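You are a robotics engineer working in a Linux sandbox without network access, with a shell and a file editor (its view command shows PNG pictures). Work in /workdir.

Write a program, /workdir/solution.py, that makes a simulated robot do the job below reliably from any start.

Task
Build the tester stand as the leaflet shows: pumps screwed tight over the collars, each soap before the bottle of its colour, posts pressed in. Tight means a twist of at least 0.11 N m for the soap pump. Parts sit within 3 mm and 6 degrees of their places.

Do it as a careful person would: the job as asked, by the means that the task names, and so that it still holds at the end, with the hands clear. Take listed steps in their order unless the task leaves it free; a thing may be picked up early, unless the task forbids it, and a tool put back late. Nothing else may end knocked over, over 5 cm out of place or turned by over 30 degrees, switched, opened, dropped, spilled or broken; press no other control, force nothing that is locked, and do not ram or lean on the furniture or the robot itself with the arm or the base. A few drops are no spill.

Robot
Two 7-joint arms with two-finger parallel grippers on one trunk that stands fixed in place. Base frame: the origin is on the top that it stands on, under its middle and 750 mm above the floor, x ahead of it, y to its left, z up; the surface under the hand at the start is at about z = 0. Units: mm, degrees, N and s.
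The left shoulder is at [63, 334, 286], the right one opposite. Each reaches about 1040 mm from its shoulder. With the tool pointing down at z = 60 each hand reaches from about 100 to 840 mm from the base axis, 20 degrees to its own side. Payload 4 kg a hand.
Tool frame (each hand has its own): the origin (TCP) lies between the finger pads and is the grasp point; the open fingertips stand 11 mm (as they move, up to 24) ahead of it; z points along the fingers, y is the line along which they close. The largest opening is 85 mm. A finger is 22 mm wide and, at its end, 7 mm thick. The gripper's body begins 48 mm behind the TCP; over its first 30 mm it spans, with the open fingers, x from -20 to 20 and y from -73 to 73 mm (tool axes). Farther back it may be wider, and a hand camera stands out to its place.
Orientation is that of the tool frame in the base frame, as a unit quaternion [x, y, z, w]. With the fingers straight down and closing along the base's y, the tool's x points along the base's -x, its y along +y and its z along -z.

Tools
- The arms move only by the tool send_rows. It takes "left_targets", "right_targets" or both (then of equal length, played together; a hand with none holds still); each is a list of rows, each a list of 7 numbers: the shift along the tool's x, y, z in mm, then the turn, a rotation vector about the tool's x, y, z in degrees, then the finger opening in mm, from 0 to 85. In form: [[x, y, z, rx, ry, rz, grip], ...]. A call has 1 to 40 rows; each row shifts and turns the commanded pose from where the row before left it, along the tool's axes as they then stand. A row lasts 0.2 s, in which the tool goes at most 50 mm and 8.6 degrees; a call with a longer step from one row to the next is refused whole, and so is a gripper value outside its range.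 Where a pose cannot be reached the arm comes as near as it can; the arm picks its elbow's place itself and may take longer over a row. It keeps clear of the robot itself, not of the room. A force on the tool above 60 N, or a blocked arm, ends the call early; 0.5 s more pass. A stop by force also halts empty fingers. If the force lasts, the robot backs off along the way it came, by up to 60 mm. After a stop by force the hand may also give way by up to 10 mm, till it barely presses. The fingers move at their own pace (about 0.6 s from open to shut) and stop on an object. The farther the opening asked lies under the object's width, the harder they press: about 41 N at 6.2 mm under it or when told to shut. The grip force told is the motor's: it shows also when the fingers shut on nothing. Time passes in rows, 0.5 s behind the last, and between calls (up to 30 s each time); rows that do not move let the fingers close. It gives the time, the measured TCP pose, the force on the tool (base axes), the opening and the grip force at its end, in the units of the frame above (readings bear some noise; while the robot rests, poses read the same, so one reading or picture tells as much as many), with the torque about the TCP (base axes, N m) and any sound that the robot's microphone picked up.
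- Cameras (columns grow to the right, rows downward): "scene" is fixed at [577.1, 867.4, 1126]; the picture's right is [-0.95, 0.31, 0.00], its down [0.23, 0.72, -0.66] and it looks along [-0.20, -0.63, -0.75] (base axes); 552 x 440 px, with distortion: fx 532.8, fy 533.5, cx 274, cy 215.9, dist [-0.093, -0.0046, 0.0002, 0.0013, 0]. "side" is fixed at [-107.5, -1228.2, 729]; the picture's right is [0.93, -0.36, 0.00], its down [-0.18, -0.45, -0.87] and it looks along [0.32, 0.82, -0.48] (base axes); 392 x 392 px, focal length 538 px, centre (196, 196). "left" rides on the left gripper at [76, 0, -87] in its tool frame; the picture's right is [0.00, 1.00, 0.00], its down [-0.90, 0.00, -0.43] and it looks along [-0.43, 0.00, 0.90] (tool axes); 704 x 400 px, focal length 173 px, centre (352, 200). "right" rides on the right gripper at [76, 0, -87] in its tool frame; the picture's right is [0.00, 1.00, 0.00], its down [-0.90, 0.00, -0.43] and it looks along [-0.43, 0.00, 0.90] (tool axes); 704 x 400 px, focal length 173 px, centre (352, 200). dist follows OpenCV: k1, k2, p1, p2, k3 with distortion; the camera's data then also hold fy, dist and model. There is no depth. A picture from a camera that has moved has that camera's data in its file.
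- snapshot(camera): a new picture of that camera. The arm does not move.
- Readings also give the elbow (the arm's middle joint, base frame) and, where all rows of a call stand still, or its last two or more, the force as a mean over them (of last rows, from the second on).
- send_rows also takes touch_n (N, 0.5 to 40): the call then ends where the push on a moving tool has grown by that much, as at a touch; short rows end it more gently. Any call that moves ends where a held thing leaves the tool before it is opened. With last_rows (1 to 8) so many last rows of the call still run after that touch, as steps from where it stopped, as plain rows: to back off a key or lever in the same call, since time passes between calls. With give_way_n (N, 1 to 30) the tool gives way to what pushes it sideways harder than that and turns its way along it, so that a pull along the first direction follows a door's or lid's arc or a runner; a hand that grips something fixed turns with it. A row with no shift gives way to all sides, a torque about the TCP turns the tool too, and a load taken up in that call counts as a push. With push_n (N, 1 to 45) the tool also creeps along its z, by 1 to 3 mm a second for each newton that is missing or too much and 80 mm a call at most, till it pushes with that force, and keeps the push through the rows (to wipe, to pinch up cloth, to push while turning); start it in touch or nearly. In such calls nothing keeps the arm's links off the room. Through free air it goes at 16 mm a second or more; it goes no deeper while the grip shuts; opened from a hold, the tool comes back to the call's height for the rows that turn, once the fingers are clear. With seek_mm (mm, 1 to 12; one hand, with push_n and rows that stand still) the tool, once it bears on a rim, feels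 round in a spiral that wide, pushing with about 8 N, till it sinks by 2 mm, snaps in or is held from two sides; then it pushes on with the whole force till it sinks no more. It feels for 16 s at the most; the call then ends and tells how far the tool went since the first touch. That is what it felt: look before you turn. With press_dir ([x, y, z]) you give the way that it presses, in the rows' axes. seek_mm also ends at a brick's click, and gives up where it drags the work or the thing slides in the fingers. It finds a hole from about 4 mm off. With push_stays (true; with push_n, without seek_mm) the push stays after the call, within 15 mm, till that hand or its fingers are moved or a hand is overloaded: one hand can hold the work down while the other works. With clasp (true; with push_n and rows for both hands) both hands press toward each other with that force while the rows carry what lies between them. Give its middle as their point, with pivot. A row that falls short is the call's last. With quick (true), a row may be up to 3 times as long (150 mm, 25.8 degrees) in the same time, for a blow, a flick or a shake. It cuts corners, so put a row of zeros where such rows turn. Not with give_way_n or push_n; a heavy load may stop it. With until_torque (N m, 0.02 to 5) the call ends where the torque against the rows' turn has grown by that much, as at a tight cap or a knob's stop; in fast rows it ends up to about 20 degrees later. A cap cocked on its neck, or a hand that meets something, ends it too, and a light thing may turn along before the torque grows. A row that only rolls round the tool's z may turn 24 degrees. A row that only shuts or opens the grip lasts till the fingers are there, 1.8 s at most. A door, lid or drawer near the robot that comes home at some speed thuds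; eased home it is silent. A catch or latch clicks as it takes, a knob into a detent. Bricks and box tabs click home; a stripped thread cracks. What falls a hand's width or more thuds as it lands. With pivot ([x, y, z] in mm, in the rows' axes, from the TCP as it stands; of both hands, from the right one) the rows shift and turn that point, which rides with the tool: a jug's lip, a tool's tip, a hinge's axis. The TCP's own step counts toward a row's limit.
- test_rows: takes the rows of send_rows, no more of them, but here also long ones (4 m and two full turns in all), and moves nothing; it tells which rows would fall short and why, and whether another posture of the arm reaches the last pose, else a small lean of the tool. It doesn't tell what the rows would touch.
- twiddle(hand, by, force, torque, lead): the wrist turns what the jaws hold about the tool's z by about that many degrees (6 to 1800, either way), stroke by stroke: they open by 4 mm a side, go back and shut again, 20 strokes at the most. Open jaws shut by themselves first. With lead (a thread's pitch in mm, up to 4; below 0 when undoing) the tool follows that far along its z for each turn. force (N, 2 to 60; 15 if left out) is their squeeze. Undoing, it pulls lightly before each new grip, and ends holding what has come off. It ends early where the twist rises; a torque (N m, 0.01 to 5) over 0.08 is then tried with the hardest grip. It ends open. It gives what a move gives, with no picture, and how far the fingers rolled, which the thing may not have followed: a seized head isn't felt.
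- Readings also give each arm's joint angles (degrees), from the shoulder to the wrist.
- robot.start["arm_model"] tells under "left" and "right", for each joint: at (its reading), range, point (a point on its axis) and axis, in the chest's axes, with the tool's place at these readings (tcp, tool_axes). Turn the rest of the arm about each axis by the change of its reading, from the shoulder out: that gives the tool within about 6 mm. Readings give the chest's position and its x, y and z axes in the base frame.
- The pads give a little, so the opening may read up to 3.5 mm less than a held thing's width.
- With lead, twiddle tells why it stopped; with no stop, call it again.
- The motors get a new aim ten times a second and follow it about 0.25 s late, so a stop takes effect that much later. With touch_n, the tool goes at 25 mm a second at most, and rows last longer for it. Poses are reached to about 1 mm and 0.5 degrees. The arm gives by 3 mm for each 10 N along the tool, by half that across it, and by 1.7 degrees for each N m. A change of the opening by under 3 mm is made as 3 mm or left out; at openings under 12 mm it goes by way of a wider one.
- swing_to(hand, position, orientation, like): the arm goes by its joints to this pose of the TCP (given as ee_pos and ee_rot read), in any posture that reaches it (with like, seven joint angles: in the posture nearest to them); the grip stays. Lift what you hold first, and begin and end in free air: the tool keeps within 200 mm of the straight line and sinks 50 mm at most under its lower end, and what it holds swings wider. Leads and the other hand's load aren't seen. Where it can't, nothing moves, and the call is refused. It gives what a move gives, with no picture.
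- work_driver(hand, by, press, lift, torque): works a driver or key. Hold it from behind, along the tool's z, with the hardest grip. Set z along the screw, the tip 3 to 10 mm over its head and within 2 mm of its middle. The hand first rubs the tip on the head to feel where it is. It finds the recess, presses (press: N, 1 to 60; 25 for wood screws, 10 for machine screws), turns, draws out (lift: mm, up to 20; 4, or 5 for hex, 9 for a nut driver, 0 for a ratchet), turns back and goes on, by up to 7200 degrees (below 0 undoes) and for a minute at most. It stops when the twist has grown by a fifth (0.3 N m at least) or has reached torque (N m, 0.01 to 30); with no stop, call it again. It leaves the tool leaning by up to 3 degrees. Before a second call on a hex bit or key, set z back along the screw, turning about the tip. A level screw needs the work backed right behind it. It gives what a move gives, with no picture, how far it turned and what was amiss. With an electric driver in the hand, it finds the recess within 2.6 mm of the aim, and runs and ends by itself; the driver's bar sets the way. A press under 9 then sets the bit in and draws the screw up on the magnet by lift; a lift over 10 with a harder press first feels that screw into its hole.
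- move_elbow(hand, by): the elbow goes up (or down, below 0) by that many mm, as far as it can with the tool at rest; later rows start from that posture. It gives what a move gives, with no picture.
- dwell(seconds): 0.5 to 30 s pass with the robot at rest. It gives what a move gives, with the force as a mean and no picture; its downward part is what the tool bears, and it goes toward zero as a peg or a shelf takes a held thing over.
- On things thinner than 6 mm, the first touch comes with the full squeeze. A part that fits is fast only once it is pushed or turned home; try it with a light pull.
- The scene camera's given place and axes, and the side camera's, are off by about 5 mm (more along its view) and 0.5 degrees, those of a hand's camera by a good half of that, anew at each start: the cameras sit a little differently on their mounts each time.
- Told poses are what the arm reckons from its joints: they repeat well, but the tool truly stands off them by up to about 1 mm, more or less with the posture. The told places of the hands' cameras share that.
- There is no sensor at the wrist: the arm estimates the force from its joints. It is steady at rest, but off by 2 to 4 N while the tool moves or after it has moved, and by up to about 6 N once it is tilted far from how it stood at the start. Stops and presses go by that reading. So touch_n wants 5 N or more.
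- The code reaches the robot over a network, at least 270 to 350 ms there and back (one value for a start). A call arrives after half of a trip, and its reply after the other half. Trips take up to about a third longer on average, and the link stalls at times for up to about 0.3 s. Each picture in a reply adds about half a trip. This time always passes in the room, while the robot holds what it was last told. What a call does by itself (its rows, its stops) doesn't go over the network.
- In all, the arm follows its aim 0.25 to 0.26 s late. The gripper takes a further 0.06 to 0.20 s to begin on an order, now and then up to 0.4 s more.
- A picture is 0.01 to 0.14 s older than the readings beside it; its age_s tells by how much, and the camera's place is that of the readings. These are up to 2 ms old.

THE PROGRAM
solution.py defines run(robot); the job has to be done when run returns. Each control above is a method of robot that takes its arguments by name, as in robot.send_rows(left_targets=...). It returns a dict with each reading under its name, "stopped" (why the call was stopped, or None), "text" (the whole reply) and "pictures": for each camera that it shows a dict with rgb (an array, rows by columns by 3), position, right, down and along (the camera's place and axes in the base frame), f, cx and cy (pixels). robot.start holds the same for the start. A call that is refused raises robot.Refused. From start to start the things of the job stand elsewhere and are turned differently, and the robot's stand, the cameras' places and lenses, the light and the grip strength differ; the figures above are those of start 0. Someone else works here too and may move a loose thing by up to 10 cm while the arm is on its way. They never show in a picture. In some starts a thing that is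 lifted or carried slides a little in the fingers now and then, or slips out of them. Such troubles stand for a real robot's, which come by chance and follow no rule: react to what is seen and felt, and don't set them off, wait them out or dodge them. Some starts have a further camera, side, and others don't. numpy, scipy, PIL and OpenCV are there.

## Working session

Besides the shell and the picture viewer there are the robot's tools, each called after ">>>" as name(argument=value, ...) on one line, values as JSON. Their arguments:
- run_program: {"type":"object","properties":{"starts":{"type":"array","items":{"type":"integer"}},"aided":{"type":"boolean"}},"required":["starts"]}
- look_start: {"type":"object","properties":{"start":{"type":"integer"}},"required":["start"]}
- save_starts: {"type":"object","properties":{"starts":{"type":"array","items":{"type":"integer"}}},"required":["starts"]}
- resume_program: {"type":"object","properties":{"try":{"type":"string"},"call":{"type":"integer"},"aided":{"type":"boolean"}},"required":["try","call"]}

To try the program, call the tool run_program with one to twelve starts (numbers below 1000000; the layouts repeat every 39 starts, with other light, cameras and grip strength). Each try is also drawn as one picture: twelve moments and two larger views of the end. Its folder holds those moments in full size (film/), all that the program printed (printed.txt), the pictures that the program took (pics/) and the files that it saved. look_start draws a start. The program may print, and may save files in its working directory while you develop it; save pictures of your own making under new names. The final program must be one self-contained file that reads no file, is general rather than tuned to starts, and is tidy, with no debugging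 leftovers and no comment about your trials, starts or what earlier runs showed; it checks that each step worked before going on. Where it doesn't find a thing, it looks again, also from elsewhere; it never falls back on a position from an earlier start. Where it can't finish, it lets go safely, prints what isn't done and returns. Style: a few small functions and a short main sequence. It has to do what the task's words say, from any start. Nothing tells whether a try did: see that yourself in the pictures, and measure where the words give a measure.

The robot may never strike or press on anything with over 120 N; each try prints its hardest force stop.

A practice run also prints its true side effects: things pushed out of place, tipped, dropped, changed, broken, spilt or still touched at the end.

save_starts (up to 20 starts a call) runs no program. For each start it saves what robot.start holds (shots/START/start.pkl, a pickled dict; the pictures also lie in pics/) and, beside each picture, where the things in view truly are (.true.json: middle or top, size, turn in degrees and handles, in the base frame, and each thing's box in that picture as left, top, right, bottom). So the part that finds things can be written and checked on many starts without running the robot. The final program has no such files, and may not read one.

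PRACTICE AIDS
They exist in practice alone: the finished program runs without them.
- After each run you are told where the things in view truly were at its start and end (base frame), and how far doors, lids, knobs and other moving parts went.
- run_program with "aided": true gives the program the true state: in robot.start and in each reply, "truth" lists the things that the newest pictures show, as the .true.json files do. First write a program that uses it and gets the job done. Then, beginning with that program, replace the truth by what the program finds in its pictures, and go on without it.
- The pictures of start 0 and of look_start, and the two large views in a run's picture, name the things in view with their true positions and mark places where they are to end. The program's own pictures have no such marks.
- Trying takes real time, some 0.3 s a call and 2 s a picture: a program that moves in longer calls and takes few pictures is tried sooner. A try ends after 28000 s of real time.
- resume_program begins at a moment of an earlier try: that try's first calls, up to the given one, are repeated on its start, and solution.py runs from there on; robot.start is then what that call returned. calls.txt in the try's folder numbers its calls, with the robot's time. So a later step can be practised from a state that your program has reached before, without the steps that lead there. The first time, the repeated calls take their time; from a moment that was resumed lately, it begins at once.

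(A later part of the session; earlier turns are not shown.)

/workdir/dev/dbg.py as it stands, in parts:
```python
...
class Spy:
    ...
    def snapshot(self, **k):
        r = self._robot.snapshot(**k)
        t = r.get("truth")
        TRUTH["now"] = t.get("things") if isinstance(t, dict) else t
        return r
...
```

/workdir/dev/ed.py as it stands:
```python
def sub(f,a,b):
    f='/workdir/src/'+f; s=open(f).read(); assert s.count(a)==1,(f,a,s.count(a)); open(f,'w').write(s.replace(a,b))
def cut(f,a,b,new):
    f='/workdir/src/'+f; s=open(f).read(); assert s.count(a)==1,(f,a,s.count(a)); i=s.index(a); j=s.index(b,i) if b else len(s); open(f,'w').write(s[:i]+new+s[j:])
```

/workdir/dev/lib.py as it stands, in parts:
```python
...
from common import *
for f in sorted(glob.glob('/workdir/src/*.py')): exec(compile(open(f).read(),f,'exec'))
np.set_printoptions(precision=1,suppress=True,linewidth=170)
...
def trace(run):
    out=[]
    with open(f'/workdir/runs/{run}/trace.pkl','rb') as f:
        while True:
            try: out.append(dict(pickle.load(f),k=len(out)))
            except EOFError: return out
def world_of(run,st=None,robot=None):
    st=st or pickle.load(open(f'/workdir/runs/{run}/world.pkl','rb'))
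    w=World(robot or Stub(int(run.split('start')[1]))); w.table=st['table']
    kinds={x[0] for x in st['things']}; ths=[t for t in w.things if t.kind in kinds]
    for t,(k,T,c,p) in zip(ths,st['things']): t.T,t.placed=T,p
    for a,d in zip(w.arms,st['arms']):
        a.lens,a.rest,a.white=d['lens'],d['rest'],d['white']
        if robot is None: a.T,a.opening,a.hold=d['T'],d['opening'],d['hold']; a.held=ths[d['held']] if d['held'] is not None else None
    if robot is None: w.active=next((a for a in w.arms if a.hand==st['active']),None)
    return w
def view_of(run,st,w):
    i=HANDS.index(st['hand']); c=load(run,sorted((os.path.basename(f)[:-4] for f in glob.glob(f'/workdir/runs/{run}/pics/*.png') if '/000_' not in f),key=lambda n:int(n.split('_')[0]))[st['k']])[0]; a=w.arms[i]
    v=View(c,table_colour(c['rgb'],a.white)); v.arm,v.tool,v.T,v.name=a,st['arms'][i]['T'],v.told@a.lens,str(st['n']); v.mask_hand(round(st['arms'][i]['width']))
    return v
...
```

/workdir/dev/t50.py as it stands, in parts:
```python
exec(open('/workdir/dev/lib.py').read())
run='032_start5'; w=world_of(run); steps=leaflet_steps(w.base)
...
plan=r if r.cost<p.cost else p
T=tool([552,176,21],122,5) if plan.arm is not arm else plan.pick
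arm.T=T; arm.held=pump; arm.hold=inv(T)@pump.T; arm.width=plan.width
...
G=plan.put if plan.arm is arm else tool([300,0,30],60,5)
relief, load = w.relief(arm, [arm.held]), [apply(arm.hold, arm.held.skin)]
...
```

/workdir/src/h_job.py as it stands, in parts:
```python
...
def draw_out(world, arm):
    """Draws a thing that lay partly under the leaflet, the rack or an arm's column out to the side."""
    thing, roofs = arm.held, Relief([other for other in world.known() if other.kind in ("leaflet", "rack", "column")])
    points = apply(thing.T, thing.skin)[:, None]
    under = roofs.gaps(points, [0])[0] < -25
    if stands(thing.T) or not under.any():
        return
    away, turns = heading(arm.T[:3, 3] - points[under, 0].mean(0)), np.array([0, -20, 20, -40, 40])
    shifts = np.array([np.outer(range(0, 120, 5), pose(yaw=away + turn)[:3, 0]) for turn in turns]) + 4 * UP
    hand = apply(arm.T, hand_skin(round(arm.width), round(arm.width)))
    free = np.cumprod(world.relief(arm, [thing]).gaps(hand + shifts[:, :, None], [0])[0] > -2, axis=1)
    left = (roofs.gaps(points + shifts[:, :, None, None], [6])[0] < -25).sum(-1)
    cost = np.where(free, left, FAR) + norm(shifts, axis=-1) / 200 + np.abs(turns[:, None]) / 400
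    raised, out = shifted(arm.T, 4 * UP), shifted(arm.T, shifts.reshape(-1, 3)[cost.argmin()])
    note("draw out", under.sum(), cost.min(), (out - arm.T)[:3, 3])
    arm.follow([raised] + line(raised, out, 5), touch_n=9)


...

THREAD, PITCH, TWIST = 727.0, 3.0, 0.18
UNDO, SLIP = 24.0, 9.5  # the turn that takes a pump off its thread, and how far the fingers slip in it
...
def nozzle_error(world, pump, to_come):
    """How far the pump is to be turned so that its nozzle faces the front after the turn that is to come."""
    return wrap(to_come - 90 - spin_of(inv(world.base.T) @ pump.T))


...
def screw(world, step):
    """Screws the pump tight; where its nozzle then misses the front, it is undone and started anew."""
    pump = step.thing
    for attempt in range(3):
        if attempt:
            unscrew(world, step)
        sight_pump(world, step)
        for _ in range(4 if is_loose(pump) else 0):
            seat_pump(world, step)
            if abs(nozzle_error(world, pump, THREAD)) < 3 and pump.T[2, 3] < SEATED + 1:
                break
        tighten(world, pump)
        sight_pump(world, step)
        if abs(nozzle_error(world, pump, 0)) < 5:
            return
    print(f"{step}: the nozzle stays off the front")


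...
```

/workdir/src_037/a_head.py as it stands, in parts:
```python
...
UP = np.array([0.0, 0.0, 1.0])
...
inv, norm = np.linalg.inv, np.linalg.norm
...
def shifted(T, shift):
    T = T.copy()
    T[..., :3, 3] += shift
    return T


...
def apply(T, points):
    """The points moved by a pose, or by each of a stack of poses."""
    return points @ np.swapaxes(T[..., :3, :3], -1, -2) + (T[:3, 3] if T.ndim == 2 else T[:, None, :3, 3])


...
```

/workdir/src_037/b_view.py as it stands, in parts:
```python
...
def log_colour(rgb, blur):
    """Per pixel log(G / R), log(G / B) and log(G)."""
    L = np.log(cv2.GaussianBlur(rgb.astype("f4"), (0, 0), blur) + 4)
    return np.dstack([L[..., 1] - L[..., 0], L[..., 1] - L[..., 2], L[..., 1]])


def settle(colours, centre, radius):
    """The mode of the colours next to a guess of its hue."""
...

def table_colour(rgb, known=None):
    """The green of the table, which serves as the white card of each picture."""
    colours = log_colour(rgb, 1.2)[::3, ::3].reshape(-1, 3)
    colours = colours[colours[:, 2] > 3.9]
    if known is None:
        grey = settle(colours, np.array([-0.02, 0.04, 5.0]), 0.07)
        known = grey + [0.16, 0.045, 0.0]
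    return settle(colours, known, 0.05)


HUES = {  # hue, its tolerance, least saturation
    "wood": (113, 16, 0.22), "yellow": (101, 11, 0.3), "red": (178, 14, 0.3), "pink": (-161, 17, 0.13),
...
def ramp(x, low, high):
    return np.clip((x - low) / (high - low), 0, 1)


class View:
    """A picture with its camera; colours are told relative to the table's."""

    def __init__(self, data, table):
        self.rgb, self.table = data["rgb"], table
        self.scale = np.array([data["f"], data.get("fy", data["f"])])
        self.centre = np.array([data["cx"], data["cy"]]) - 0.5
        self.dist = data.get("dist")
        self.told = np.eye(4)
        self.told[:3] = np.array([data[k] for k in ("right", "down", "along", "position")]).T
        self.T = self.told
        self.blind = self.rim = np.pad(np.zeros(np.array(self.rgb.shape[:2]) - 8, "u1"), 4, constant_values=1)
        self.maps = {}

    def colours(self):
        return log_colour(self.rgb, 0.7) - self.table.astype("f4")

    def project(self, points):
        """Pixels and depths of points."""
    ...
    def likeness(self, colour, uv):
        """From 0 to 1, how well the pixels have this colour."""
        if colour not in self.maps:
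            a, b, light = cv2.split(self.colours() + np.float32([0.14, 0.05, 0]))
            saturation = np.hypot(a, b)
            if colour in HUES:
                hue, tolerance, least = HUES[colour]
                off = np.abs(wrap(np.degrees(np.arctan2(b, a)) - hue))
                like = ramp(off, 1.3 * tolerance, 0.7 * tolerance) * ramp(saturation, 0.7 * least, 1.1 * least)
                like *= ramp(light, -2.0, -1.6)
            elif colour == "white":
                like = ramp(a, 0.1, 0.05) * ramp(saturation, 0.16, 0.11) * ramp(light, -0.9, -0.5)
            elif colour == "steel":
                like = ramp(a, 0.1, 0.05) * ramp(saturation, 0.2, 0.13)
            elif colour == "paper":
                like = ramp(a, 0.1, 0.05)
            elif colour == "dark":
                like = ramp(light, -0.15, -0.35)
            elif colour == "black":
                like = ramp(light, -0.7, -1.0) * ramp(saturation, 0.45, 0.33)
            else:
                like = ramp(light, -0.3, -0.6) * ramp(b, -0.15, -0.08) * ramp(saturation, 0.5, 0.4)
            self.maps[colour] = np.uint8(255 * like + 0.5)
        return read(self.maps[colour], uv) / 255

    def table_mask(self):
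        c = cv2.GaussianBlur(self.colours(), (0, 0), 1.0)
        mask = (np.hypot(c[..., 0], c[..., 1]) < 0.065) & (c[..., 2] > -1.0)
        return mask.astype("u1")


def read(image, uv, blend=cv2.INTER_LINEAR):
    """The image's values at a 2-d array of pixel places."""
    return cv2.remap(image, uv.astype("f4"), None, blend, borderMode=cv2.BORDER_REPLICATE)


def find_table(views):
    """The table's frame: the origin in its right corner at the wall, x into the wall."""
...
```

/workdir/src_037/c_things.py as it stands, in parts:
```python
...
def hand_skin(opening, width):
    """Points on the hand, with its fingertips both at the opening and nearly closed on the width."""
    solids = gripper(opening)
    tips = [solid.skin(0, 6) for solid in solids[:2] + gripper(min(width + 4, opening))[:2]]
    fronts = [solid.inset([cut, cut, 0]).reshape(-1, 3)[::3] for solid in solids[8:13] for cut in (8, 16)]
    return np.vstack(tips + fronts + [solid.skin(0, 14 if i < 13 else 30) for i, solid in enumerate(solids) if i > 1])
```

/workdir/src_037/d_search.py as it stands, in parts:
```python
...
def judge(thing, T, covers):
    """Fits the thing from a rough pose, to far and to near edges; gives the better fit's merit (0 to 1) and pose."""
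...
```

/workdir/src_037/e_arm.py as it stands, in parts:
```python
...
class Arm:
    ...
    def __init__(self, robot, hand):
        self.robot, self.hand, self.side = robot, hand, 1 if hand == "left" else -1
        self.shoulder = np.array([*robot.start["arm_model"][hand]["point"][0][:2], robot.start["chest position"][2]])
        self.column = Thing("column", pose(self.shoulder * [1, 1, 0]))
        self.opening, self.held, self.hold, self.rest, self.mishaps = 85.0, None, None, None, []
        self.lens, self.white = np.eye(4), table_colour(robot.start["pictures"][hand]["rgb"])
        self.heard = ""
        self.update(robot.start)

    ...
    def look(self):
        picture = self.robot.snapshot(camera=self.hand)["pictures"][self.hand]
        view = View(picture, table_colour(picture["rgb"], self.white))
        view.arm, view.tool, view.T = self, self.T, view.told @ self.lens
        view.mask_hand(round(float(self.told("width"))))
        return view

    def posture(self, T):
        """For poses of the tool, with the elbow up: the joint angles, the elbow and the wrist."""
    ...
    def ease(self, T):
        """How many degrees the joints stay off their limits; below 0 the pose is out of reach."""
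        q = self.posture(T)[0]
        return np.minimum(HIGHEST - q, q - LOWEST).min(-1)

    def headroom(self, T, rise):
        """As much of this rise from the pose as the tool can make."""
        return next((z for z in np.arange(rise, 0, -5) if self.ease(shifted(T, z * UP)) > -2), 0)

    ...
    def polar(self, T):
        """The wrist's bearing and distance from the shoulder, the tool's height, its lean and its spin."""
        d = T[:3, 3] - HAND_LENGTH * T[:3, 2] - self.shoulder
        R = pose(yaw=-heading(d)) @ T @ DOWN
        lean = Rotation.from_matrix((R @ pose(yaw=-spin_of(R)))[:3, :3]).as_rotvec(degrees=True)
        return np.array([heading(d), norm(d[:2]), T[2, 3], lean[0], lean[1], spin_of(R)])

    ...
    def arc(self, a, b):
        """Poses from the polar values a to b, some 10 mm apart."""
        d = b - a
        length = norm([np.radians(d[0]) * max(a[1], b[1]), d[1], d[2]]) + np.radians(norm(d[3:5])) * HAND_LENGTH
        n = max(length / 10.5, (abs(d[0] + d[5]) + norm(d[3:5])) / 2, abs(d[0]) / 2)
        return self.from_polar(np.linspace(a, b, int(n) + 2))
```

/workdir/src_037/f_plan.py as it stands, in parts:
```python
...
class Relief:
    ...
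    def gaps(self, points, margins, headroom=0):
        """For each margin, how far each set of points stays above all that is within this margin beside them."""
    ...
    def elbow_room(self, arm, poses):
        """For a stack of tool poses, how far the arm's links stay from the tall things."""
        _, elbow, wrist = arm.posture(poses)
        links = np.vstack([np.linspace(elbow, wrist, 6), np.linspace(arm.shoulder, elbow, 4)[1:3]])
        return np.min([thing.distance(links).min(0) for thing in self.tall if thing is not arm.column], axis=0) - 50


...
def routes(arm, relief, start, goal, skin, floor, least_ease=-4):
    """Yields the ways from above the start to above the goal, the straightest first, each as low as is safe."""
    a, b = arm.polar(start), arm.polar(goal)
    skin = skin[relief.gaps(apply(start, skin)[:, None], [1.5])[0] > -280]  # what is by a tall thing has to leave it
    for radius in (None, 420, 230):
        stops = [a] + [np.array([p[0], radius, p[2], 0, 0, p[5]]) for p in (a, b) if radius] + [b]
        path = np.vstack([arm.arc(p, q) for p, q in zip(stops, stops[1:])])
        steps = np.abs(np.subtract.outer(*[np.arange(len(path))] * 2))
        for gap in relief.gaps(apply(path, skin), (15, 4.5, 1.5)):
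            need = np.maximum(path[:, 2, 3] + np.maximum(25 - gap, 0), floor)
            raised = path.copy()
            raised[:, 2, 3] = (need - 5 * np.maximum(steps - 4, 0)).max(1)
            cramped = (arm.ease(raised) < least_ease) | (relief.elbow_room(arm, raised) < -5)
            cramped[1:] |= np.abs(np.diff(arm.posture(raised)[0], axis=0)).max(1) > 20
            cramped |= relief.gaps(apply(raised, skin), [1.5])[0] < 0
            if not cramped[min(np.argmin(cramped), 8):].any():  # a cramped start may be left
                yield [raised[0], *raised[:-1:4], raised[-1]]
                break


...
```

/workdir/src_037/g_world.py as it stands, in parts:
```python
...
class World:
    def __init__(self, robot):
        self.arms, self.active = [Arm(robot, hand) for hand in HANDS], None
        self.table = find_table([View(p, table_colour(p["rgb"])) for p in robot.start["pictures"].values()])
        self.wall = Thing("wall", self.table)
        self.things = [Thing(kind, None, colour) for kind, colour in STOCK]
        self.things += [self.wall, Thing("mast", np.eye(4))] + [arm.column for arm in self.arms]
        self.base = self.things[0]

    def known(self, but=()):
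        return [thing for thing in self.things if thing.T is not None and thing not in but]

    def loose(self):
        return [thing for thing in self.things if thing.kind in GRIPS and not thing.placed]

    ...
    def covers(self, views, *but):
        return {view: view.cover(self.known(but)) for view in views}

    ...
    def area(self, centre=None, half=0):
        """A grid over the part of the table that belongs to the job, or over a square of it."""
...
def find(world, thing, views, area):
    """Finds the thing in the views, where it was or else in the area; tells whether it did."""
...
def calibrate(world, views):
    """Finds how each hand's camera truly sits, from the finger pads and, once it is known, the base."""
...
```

```bash
cd /workdir && cat > /tmp/e4.py <<'EOF'
exec(open('/workdir/dev/ed.py').read())
cut('b_view.py','def table_colour(','HUES = {','''GREEN = np.array([0.145, 0.055])  # how the table's colour stands off white


def bright_colours(rgb):
    colours = log_colour(rgb, 1.2)[::3, ::3].reshape(-1, 3)
    return colours[colours[:, 2] > 3.9]


def white_point(rgb):
    """How the camera renders white: nearly as the walls and the floor, which show beside the table's green."""
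    colours = bright_colours(rgb)

    def crowd(tint):
        return np.sum(norm(colours[:, :2] - tint, axis=1) < 0.04)

    tints = np.mgrid[-0.16:0.17:0.02, -0.1:0.2:0.02].reshape(2, -1).T
    grey = max(tints, key=lambda tint: crowd(tint) * (crowd(tint + GREEN) + 300))
    return settle(colours, grey, 0.07)[:2] + [0.005, -0.008]


''')
sub('b_view.py','''    """A picture with its camera; colours are told relative to the table's."""

    def __init__(self, data, table):
        self.rgb, self.table = data["rgb"], table
''','''    """A picture with its camera; tints are told relative to white, brightness relative to the table's."""

    def __init__(self, data, white):
        self.rgb, self.white = data["rgb"], white
        self.table = settle(bright_colours(self.rgb), np.r_[white + GREEN, 4.8], 0.05)
''')
sub('b_view.py','''    def colours(self):
        return log_colour(self.rgb, 0.7) - self.table.astype("f4")

''','')
sub('b_view.py','''cv2.split(self.colours() + np.float32([0.14, 0.05, 0]))''','''cv2.split(log_colour(self.rgb, 0.7) - np.float32([*self.white, self.table[2]]))''')
sub('b_view.py','''        c = cv2.GaussianBlur(self.colours(), (0, 0), 1.0)
''','''        c = log_colour(self.rgb, 1.2) - self.table
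''')
sub('e_arm.py','table_colour(robot.start["pictures"][hand]["rgb"])','white_point(robot.start["pictures"][hand]["rgb"])')
sub('e_arm.py','''        picture = self.robot.snapshot(camera=self.hand)["pictures"][self.hand]
        view = View(picture, table_colour(picture["rgb"], self.white))
''','''        view = View(self.robot.snapshot(camera=self.hand)["pictures"][self.hand], self.white)
''')
sub('g_world.py','View(p, table_colour(p["rgb"]))','View(p, white_point(p["rgb"]))')
sub('f_plan.py','''            cramped = (arm.ease(raised) < least_ease) | (relief.elbow_room(arm, raised) < -5)
            cramped[1:] |= np.abs(np.diff(arm.posture(raised)[0], axis=0)).max(1) > 20
            cramped |= relief.gaps(apply(raised, skin), [1.5])[0] < 0
            if not cramped[min(np.argmin(cramped), 8):].any():  # a cramped start may be left
''','''            for i in np.flatnonzero(arm.ease(raised[:8]) < -2):  # at the edge of its reach the tool rises on its way
                raised[i] = shifted(path[i], UP * arm.headroom(path[i], raised[i, 2, 3] - path[i, 2, 3]))
            jumps = np.r_[False, np.abs(np.diff(arm.posture(raised)[0], axis=0)).max(1) > 20]
            awkward = (arm.ease(raised) < least_ease) | jumps
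            close = (relief.gaps(apply(raised, skin), [1.5])[0] < 0) | (relief.elbow_room(arm, raised) < -5)
            if not any(bad[min(np.argmin(bad), 8):].any() for bad in (awkward, close)):  # a bad start may be left
''')
sub('h_job.py','THREAD, PITCH, TWIST = 727.0','THREAD, PITCH, TWIST = 728.5')
sub('h_job.py','nozzle_error(world, pump, 0)) < 5:','nozzle_error(world, pump, 0)) < 4.5:')
EOF
python3 /tmp/e4.py && python3 - <<'EOF'
s=open('/workdir/dev/lib.py').read()
s=s.replace("glob.glob('/workdir/src/*.py')","glob.glob('/workdir/'+os.environ.get('SRC','src')+'/*.py')")
s=s.replace("a.lens,a.rest,a.white=d['lens'],d['rest'],d['white']","a.lens,a.rest=d['lens'],d['rest']; a.white=white0(run,a.hand)")
s=s.replace("v=View(c,table_colour(c['rgb'],a.white))","v=View(c,a.white if 'white_point' in globals() else table_colour(c['rgb'],a.white))")
s=s.replace("def world_of(","@cache\ndef white0(run,h): return (white_point if 'white_point' in globals() else table_colour)(load(run,'000_'+h)[0]['rgb'])\ndef world_of(")
open('/workdir/dev/lib.py','w').write(s)
EOF
python3 dev/t50.py; cat dev/sv.py; python3 - <<'EOF'
exec(open('/workdir/dev/lib.py').read())
D=[]
for f in sorted(glob.glob('/workdir/runs/03[1-7]_*/pics/000_*.png')+glob.glob('/workdir/shots/*/pics/*.png')):
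    rgb=cv2.imread(f)[...,::-1]; old=settle(bright_colours(rgb),np.array([-0.02,0.04,5.0]),0.07)[:2]+[.005,-.008]; t=time.time(); new=white_point(rgb); dt=time.time()-t
    D.append(np.abs(new-old).max())
    if D[-1]>.005: print(f,old,new)
print(len(D),max(D),dt)
# a strong cast
rgb=cv2.imread('/workdir/runs/037_start323/pics/000_right.png')[...,::-1]; np.set_printoptions(precision=3)
for g in (.88,1,1.12): print(white_point(np.uint8(np.clip(rgb*[g,1,1]/1.12,0,255))))
EOF
```

```text
[583.3 125.2 18.4 yaw -57.6 lean 78.0]
inf None None None None
10.001472874529373 left [561.4 159.6 30.2 yaw 122.4 lean 19.0] [297.0 190.0 34.5 yaw -0.0 lean 7.0] 4.6
  . draw out 40 0.23 [-6.2 34.4  4. ]
lifted [545.8 210.4 70.0 yaw 122.0 lean 5.0] [50.1 82.9  0.   0.   4.8 98.7 72.6] headroom 0
# sv.py RUN kinds : replays the survey's finds
exec(open('/workdir/dev/lib.py').read())
run=sys.argv[1].replace('s','_start'); tr=trace(run); w=world_of(run,tr[0]); _n=note
def note(*a):
    if a[1].kind in sys.argv[2].split(','): _n(*a)
n=next(i for i,s in enumerate(tr) if s['things'][0][1] is not None)
views=[view_of(run,s,w) for s in tr[:n]]
calibrate(w,views); w.table=w.wall.T=find_table(views); find(w,w.base,views,w.area()); calibrate(w,views)
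for t in w.things+w.loose():
    if t.T is None:
        find(w,t,views,w.area())
        if t.kind=='sign' and t.T is not None:
            cov=w.covers(views,t); near=nearest(cov,t.centre); u=Thing('sign',t.T); print(refine(u,near,[1,1,0,0,0,1]),contrast(u,u.T[None],near))
            tile([wire(v,bodies([t]),S=3,crop=400,centre=t.centre) for v in near],3,'/workdir/view/a.png')
/workdir/runs/035_start22/pics/000_scene.png [0.  0.1] [-0.1  0.1]
/workdir/shots/22/pics/000_scene.png [0.  0.1] [-0.1  0.1]
396 0.14134979248046875 0.21876859664916992
[0.1   0.045]
[-0.025  0.045]
[-0.139  0.045]
```

```bash
cd /workdir && cat >> dev/t50.py <<'EOF'
skin=np.vstack([hand_skin(round(arm.width),round(arm.width)),*load]); floor=G[2,3]+40
a,b=arm.polar(arm.T),arm.polar(G); skin = skin[relief.gaps(apply(arm.T, skin)[:, None], [1.5])[0] > -280]
for radius in (None,420):
  stops = [a] + [np.array([p[0], radius, p[2], 0, 0, p[5]]) for p in (a, b) if radius] + [b]
  path = np.vstack([arm.arc(p, q) for p, q in zip(stops, stops[1:])]); steps = np.abs(np.subtract.outer(*[np.arange(len(path))] * 2))
  for gap in relief.gaps(apply(path, skin), (15, 1.5)):
    need = np.maximum(path[:, 2, 3] + np.maximum(25 - gap, 0), floor); raised = path.copy(); raised[:, 2, 3] = (need - 5 * np.maximum(steps - 4, 0)).max(1); z0=raised[:12,2,3].copy()
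    for i in np.flatnonzero(arm.ease(raised[:8]) < -2): raised[i] = shifted(path[i], UP * arm.headroom(path[i], raised[i, 2, 3] - path[i, 2, 3]))
    print(radius,'want',z0.round(),'\n   z',raised[:12,2,3].round(),'\n   ease',arm.ease(raised[:12]).round(),'\n   gap',relief.gaps(apply(raised[:12], skin), [1.5])[0].round())
EOF
python3 dev/t50.py | tail -16
```

```text
None want [234. 234. 234. 234. 234. 229. 224. 219. 214. 209. 204. 199.] 
   z [ 70.  69. 104. 144. 179. 209. 224. 219. 214. 209. 204. 199.] 
   ease [-18.  -6.  -2.  -1.  -1.  -2.   2.   9.  15.  21.  25.  28.] 
   gap [ 45.  42. -56.  -2.  52. 101. 111.  96.  86.  55.  35.  30.]
None want [185. 185. 185. 185. 185. 189. 194. 194. 194. 194. 194. 194.] 
   z [ 70.  69. 100. 145. 180. 189. 194. 194. 194. 194. 194. 194.] 
   ease [-18.  -6.  -1.  -1.  -2.   4.   9.  14.  19.  23.  26.  29.] 
   gap [ 45.  42. -60.  -1.  53.  81.  81.  71.  66.  40.  25.  25.]
420 want [234. 234. 234. 234. 234. 231. 226. 221. 216. 211. 206. 201.] 
   z [ 70.  70. 109. 154. 189. 216. 226. 221. 216. 211. 206. 201.] 
   ease [-18.  -6.  -1.  -1.  -2.  -1.   4.  12.  18.  23.  28.  31.] 
   gap [ 45.  44. -65. -11.  34.  72.  95.  97.  92.  83.  78.  64.]
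420 want [199. 199. 199. 199. 199. 199. 199. 194. 193. 194. 194. 194.] 
   z [ 70.  70. 109. 154. 189. 199. 199. 194. 193. 194. 194. 194.] 
   ease [-18.  -6.  -1.  -1.  -2.   4.  11.  17.  22.  26.  29.  32.] 
   gap [ 45.  44. -65. -11.  34.  55.  68.  70.  70.  65.  65.  57.]
```

```bash
cd /workdir && cat > /tmp/e5.py <<'EOF'
exec(open('/workdir/dev/ed.py').read())
sub('h_job.py','''    raised, out = shifted(arm.T, 4 * UP), shifted(arm.T, shifts.reshape(-1, 3)[cost.argmin()])
''','''    outs = np.array([shifted(arm.T, shift) for shift in shifts.reshape(-1, 3)])
    raised, out = outs[0], outs[np.argmin(cost.ravel() + ramp(arm.ease(shifted(outs, 120 * UP)), 10, -15))]
''')
EOF
python3 /tmp/e5.py; sed -i 's/^T=tool(\[552,176,21\],122,5)/T=tool([548,168,21],122,5)/' dev/t50.py; python3 dev/t50.py | head -9 | cut -c1-200
cat > dev/reg.py <<'EOF'
# reg.py OUT RUNS : merits and errors of survey finds and hover finds, to compare two source versions
exec(open('/workdir/dev/lib.py').read())
import re
out={}
for run in sys.argv[2:]:
    tr=trace(run); w=world_of(run,tr[0]); F=[]
    def note(*a): F.append((a[1].kind,a[2],a[3]))
    n=next(i for i,s in enumerate(tr) if s['things'][0][1] is not None); views=[view_of(run,s,w) for s in tr[:n]]
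    calibrate(w,views); w.table=w.wall.T=find_table(views); find(w,w.base,views,w.area()); calibrate(w,views)
    for t in w.things+w.loose():
        if t.T is None: find(w,t,views,w.area())
    merit={}
    S=[(t.kind,t.colour,None if t.T is None else t.centre,next((m for k,m,T in F[::-1] if T is t.T),0)) for t in w.things[:32]]
    H=[]
    for l in open(f'/workdir/runs/{run}/log.txt'):
        m=re.match(r'#(\d+) \S+ \S+ plan (?:\w+ )?(\w+) \[(\S+) (\S+) (\S+)',l)
        if m:
            st=next(s for s in tr if s['n']>=int(m[1])); w2=world_of(run,st); v=view_of(run,st,w2); p=np.array([float(m[i]) for i in (3,4,5)])
            c=[t for t in w2.known() if t.kind==m[2] and norm(t.T[:3,3]-p)<10]
            if c: me,T=judge(c[0],c[0].T,w2.covers([v],c[0])); H.append((m[2],int(m[1]),me,T[:3,3]))
    out[run]=(S,H,w.table); pickle.dump(out,open(sys.argv[1],'wb'))
EOF
R="036_start37 036_start4 036_start6 036_start8 036_start54 036_start67 035_start22 035_start14"; time ( (SRC=src_037 python3 dev/reg.py /tmp/old.pkl $R > /tmp/o.txt 2>&1 & python3 dev/reg.py /tmp/new.pkl $R > /tmp/n.txt 2>&1; wait) ); tail -3 /tmp/o.txt /tmp/n.txt
```

```text
[583.3 125.2 18.4 yaw -57.6 lean 78.0]
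inf None None None None
10.001472874529373 left [561.4 159.6 30.2 yaw 122.4 lean 19.0] [297.0 190.0 34.5 yaw -0.0 lean 7.0] 4.6
  . draw out 40 0.23 [-9.1 33.8  4. ]
lifted [538.9 201.8 70.0 yaw 122.0 lean 5.0] [50.1 76.5  0.  14.5  4.8 90.5 71.9] headroom 0
None want [228. 228. 228. 228. 228. 223. 218. 213. 208. 203. 198. 194.] 
   z [ 70. 113. 153. 183. 208. 223. 218. 213. 208. 203. 198. 194.] 
   ease [-3. -2. -2. -1. -1.  2. 10. 16. 21. 25. 28. 31.] 
   gap [ 44.  77.  -4.  40.  84. 110.  95.  84.  64.  34.  29.  25.]
Still running in the background as job /tmp/bash_jobs.1000/17cb89eba54d (pid 2096).
```

```bash
cd /workdir; ls; cat /tmp/bash_jobs.1000/17cb89eba54d/rc 2>/dev/null; ls -la /tmp/old.pkl /tmp/new.pkl; tail -5 /tmp/o.txt /tmp/n.txt; cmp solution.py dev/final_037.py && echo same; wc solution.py
```

```text
__pycache__
build.sh
dev
final.sh
pics
runs
shots
solution.py
src
src_023
src_024
src_025
src_031
src_032
src_035b
src_036
src_037
start0
view
-rw-r--r-- 1 agent agent 26105 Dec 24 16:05 /tmp/new.pkl
-rw-r--r-- 1 agent agent 51585 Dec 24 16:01 /tmp/old.pkl
same
 1758 11220 84287 solution.pytail: option used in invalid context -- 5
```

```bash
cd /workdir; diff -ru src_037 src; cat final.sh
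```

```text
diff -ru src_037/b_view.py src/b_view.py
--- src_037/b_view.py	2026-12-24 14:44:15.320537089 +0000
+++ src/b_view.py	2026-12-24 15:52:28.591756000 +0000
@@ -18,14 +18,24 @@
     return centre
 
 
-def table_colour(rgb, known=None):
-    """The green of the table, which serves as the white card of each picture."""
+GREEN = np.array([0.145, 0.055])  # how the table's colour stands off white
+
+
+def bright_colours(rgb):
     colours = log_colour(rgb, 1.2)[::3, ::3].reshape(-1, 3)
-    colours = colours[colours[:, 2] > 3.9]
-    if known is None:
-        grey = settle(colours, np.array([-0.02, 0.04, 5.0]), 0.07)
-        known = grey + [0.16, 0.045, 0.0]
-    return settle(colours, known, 0.05)
+    return colours[colours[:, 2] > 3.9]
+
+
+def white_point(rgb):
+    """How the camera renders white: nearly as the walls and the floor, which show beside the table's green."""
+    colours = bright_colours(rgb)
+
+    def crowd(tint):
+        return np.sum(norm(colours[:, :2] - tint, axis=1) < 0.04)
+
+    tints = np.mgrid[-0.16:0.17:0.02, -0.1:0.2:0.02].reshape(2, -1).T
+    grey = max(tints, key=lambda tint: crowd(tint) * (crowd(tint + GREEN) + 300))
+    return settle(colours, grey, 0.07)[:2] + [0.005, -0.008]
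 
 
 HUES = {  # hue, its tolerance, least saturation
@@ -40,10 +50,11 @@
 
 
 class View:
-    """A picture with its camera; colours are told relative to the table's."""
+    """A picture with its camera; tints are told relative to white, brightness relative to the table's."""
 
-    def __init__(self, data, table):
-        self.rgb, self.table = data["rgb"], table
+    def __init__(self, data, white):
+        self.rgb, self.white = data["rgb"], white
+        self.table = settle(bright_colours(self.rgb), np.r_[white + GREEN, 4.8], 0.05)
         self.scale = np.array([data["f"], data.get("fy", data["f"])])
         self.centre = np.array([data["cx"], data["cy"]]) - 0.5
         self.dist = data.get("dist")
@@ -53,9 +64,6 @@
         self.blind = self.rim = np.pad(np.zeros(np.array(self.rgb.shape[:2]) - 8, "u1"), 4, constant_values=1)
         self.maps = {}
 
-    def colours(self):
-        return log_colour(self.rgb, 0.7) - self.table.astype("f4")
-
     def project(self, points):
         """Pixels and depths of points."""
         p = (points - self.T[:3, 3]) @ self.T[:3, :3]
@@ -92,7 +100,7 @@
     def likeness(self, colour, uv):
         """From 0 to 1, how well the pixels have this colour."""
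         if colour not in self.maps:
-            a, b, light = cv2.split(self.colours() + np.float32([0.14, 0.05, 0]))
+            a, b, light = cv2.split(log_colour(self.rgb, 0.7) - np.float32([*self.white, self.table[2]]))
             saturation = np.hypot(a, b)
             if colour in HUES:
                 hue, tolerance, least = HUES[colour]
@@ -115,7 +123,7 @@
         return read(self.maps[colour], uv) / 255
 
     def table_mask(self):
-        c = cv2.GaussianBlur(self.colours(), (0, 0), 1.0)
+        c = log_colour(self.rgb, 1.2) - self.table
         mask = (np.hypot(c[..., 0], c[..., 1]) < 0.065) & (c[..., 2] > -1.0)
         return mask.astype("u1")
 
diff -ru src_037/e_arm.py src/e_arm.py
--- src_037/e_arm.py	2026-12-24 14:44:15.320667840 +0000
+++ src/e_arm.py	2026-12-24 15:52:28.592238569 +0000
@@ -30,7 +30,7 @@
         self.shoulder = np.array([*robot.start["arm_model"][hand]["point"][0][:2], robot.start["chest position"][2]])
         self.column = Thing("column", pose(self.shoulder * [1, 1, 0]))
         self.opening, self.held, self.hold, self.rest, self.mishaps = 85.0, None, None, None, []
-        self.lens, self.white = np.eye(4), table_colour(robot.start["pictures"][hand]["rgb"])
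+        self.lens, self.white = np.eye(4), white_point(robot.start["pictures"][hand]["rgb"])
         self.heard = ""
         self.update(robot.start)
 
@@ -53,8 +53,7 @@
         return self.reading["stopped"]
 
     def look(self):
-        picture = self.robot.snapshot(camera=self.hand)["pictures"][self.hand]
-        view = View(picture, table_colour(picture["rgb"], self.white))
+        view = View(self.robot.snapshot(camera=self.hand)["pictures"][self.hand], self.white)
         view.arm, view.tool, view.T = self, self.T, view.told @ self.lens
         view.mask_hand(round(float(self.told("width"))))
         return view
diff -ru src_037/f_plan.py src/f_plan.py
--- src_037/f_plan.py	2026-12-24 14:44:15.320649333 +0000
+++ src/f_plan.py	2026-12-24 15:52:28.592733006 +0000
@@ -75,10 +75,12 @@
             need = np.maximum(path[:, 2, 3] + np.maximum(25 - gap, 0), floor)
             raised = path.copy()
             raised[:, 2, 3] = (need - 5 * np.maximum(steps - 4, 0)).max(1)
-            cramped = (arm.ease(raised) < least_ease) | (relief.elbow_room(arm, raised) < -5)
-            cramped[1:] |= np.abs(np.diff(arm.posture(raised)[0], axis=0)).max(1) > 20
-            cramped |= relief.gaps(apply(raised, skin), [1.5])[0] < 0
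-            if not cramped[min(np.argmin(cramped), 8):].any():  # a cramped start may be left
+            for i in np.flatnonzero(arm.ease(raised[:8]) < -2):  # at the edge of its reach the tool rises on its way
+                raised[i] = shifted(path[i], UP * arm.headroom(path[i], raised[i, 2, 3] - path[i, 2, 3]))
+            jumps = np.r_[False, np.abs(np.diff(arm.posture(raised)[0], axis=0)).max(1) > 20]
+            awkward = (arm.ease(raised) < least_ease) | jumps
+            close = (relief.gaps(apply(raised, skin), [1.5])[0] < 0) | (relief.elbow_room(arm, raised) < -5)
+            if not any(bad[min(np.argmin(bad), 8):].any() for bad in (awkward, close)):  # a bad start may be left
                 yield [raised[0], *raised[:-1:4], raised[-1]]
                 break
 
diff -ru src_037/g_world.py src/g_world.py
--- src_037/g_world.py	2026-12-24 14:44:15.320629530 +0000
+++ src/g_world.py	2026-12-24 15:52:28.592564105 +0000
@@ -15,7 +15,7 @@
 class World:
     def __init__(self, robot):
         self.arms, self.active = [Arm(robot, hand) for hand in HANDS], None
-        self.table = find_table([View(p, table_colour(p["rgb"])) for p in robot.start["pictures"].values()])
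+        self.table = find_table([View(p, white_point(p["rgb"])) for p in robot.start["pictures"].values()])
         self.wall = Thing("wall", self.table)
         self.things = [Thing(kind, None, colour) for kind, colour in STOCK]
         self.things += [self.wall, Thing("mast", np.eye(4))] + [arm.column for arm in self.arms]
diff -ru src_037/h_job.py src/h_job.py
--- src_037/h_job.py	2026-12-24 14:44:15.320605304 +0000
+++ src/h_job.py	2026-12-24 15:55:55.452287152 +0000
@@ -67,7 +67,8 @@
     free = np.cumprod(world.relief(arm, [thing]).gaps(hand + shifts[:, :, None], [0])[0] > -2, axis=1)
     left = (roofs.gaps(points + shifts[:, :, None, None], [6])[0] < -25).sum(-1)
     cost = np.where(free, left, FAR) + norm(shifts, axis=-1) / 200 + np.abs(turns[:, None]) / 400
-    raised, out = shifted(arm.T, 4 * UP), shifted(arm.T, shifts.reshape(-1, 3)[cost.argmin()])
+    outs = np.array([shifted(arm.T, shift) for shift in shifts.reshape(-1, 3)])
+    raised, out = outs[0], outs[np.argmin(cost.ravel() + ramp(arm.ease(shifted(outs, 120 * UP)), 10, -15))]
     note("draw out", under.sum(), cost.min(), (out - arm.T)[:3, 3])
     arm.follow([raised] + line(raised, out, 5), touch_n=9)
 
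@@ -257,7 +258,7 @@
 
 # ---------------------------------------------------------------- screwing a pump on
 
-THREAD, PITCH, TWIST = 727.0, 3.0, 0.18
+THREAD, PITCH, TWIST = 728.5, 3.0, 0.18
 UNDO, SLIP = 24.0, 9.5  # the turn that takes a pump off its thread, and how far the fingers slip in it
 CAUGHT, SEATED, TIGHT = 103.5, 98.5, 92.0  # heights of the cap: on the bottle's lip, on its thread, screwed down
 
@@ -399,7 +400,7 @@
                 break
         tighten(world, pump)
         sight_pump(world, step)
-        if abs(nozzle_error(world, pump, 0)) < 5:
+        if abs(nozzle_error(world, pump, 0)) < 4.5:
             return
     print(f"{step}: the nozzle stays off the front")
 
#!/bin/bash
# the tidy build: src without the debugging lines
cd /workdir; cat src/*.py | grep -vE '^\s*note\(|#D$' > solution.py; python3 -m py_compile solution.py && wc -l solution.py
grep -nE 'note|#D|traceback|open\(|pickle' solution.py; awk 'length>120 {print "long: "FNR}' solution.py
```

```bash
cd /workdir; ps aux | grep reg.py | head; cat dev/reg.py; tail -n 5 /tmp/o.txt; tail -n 5 /tmp/n.txt; cat /tmp/bash_jobs.1000/17cb89eba54d/stdout | tail -n 20
```

```text
agent     2176  0.0  0.0   4320  2604 ?        S    16:06   0:00 grep reg.py
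# reg.py OUT RUNS : merits and errors of survey finds and hover finds, to compare two source versions
exec(open('/workdir/dev/lib.py').read())
import re
out={}
for run in sys.argv[2:]:
    tr=trace(run); w=world_of(run,tr[0]); F=[]
    def note(*a): F.append((a[1].kind,a[2],a[3]))
    n=next(i for i,s in enumerate(tr) if s['things'][0][1] is not None); views=[view_of(run,s,w) for s in tr[:n]]
    calibrate(w,views); w.table=w.wall.T=find_table(views); find(w,w.base,views,w.area()); calibrate(w,views)
    for t in w.things+w.loose():
        if t.T is None: find(w,t,views,w.area())
    merit={}
    S=[(t.kind,t.colour,None if t.T is None else t.centre,next((m for k,m,T in F[::-1] if T is t.T),0)) for t in w.things[:32]]
    H=[]
    for l in open(f'/workdir/runs/{run}/log.txt'):
        m=re.match(r'#(\d+) \S+ \S+ plan (?:\w+ )?(\w+) \[(\S+) (\S+) (\S+)',l)
        if m:
            st=next(s for s in tr if s['n']>=int(m[1])); w2=world_of(run,st); v=view_of(run,st,w2); p=np.array([float(m[i]) for i in (3,4,5)])
            c=[t for t in w2.known() if t.kind==m[2] and norm(t.T[:3,3]-p)<10]
            if c: me,T=judge(c[0],c[0].T,w2.covers([v],c[0])); H.append((m[2],int(m[1]),me,T[:3,3]))
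    out[run]=(S,H,w.table); pickle.dump(out,open(sys.argv[1],'wb'))
[583.3 125.2 18.4 yaw -57.6 lean 78.0]
inf None None None None
10.001472874529373 left [561.4 159.6 30.2 yaw 122.4 lean 19.0] [297.0 190.0 34.5 yaw -0.0 lean 7.0] 4.6
  . draw out 40 0.23 [-9.1 33.8  4. ]
lifted [538.9 201.8 70.0 yaw 122.0 lean 5.0] [50.1 76.5  0.  14.5  4.8 90.5 71.9] headroom 0
None want [228. 228. 228. 228. 228. 223. 218. 213. 208. 203. 198. 194.] 
   z [ 70. 113. 153. 183. 208. 223. 218. 213. 208. 203. 198. 194.] 
   ease [-3. -2. -2. -1. -1.  2. 10. 16. 21. 25. 28. 31.] 
   gap [ 44.  77.  -4.  40.  84. 110.  95.  84.  64.  34.  29.  25.]
```

```bash
cd /workdir; cat > dev/cmpreg.py <<'E'
import pickle,numpy as np
o=pickle.load(open('/tmp/old.pkl','rb')); n=pickle.load(open('/tmp/new.pkl','rb'))
for run in n:
    So,Ho,To=o[run]; Sn,Hn,Tn=n[run]
    print('==',run,'table d',np.round(Tn[:3,3]-To[:3,3],1))
    used=set()
    for k,c,p,m in So:
        cand=[(np.linalg.norm(q-p) if p is not None and q is not None else 1e9,i,m2) for i,(k2,c2,q,m2) in enumerate(Sn) if k2==k and c2==c]
        d,i,m2=min(cand)
        if p is None:
            if any(q is not None for k2,c2,q,_ in Sn if k2==k and c2==c): print('  old none',k,c,sum(q is not None for k2,c2,q,_ in Sn if k2==k and c2==c),sum(q is not None for k2,c2,q,_ in So if k2==k and c2==c))
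            continue
        if d>3 or abs(m2-m)>0.08: print('  ',k,c,np.round(p),'d %.1f merit %.2f -> %.2f'%(d,m,m2))
    dm=[b[2]-a[2] for a,b in zip(Ho,Hn)]; dp=[np.linalg.norm(b[3]-a[3]) for a,b in zip(Ho,Hn)]
    print('  hover merit d mean %.3f min %.3f max %.3f; pos d max %.2f'%(np.mean(dm),min(dm),max(dm),max(dp)), 'min merit old %.2f new %.2f'%(min(a[2] for a in Ho),min(a[2] for a in Hn)))
E
python3 dev/cmpreg.py; cat /tmp/n.txt | tail -n 5; nproc; uptime
```

```text
== 036_start37 table d [0. 0. 0.]
   pump white [392. 323.  22.] d 3.7 merit 0.37 -> 0.37
   pump white [322. 430.  21.] d 3.3 merit 0.30 -> 0.26
  old none pump white 3 2
  hover merit d mean 0.000 min -0.038 max 0.074; pos d max 0.21 min merit old 0.13 new 0.14
== 036_start4 table d [-2.6 -1.4  0. ]
  old none leaflet paper 1 1
   pump white [521. 510.   7.] d 8.8 merit 0.51 -> 0.45
   pump white [544. 439.  16.] d 5.7 merit 0.47 -> 0.47
   pump white [605. 161.  12.] d 3.2 merit 0.34 -> 0.32
   flag yellow [867. 494.  52.] d 6.8 merit 0.47 -> 0.46
  hover merit d mean 0.004 min -0.063 max 0.063; pos d max 0.51 min merit old 0.21 new 0.21
== 036_start6 table d [0. 0. 0.]
   pump white [327. 284.  20.] d 4.5 merit 0.48 -> 0.42
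  hover merit d mean 0.003 min -0.067 max 0.178; pos d max 5.40 min merit old 0.19 new 0.18
== 036_start8 table d [0. 0. 0.]
   pump white [597. 380.   7.] d 9.0 merit 0.59 -> 0.59
   pump white [285. 202.  14.] d 7.2 merit 0.51 -> 0.47
  hover merit d mean -0.000 min -0.019 max 0.019; pos d max 0.08 min merit old 0.11 new 0.11
2
 16:06:20 up 19:19,  0 users,  load average: 1.00, 1.23, 1.00
```

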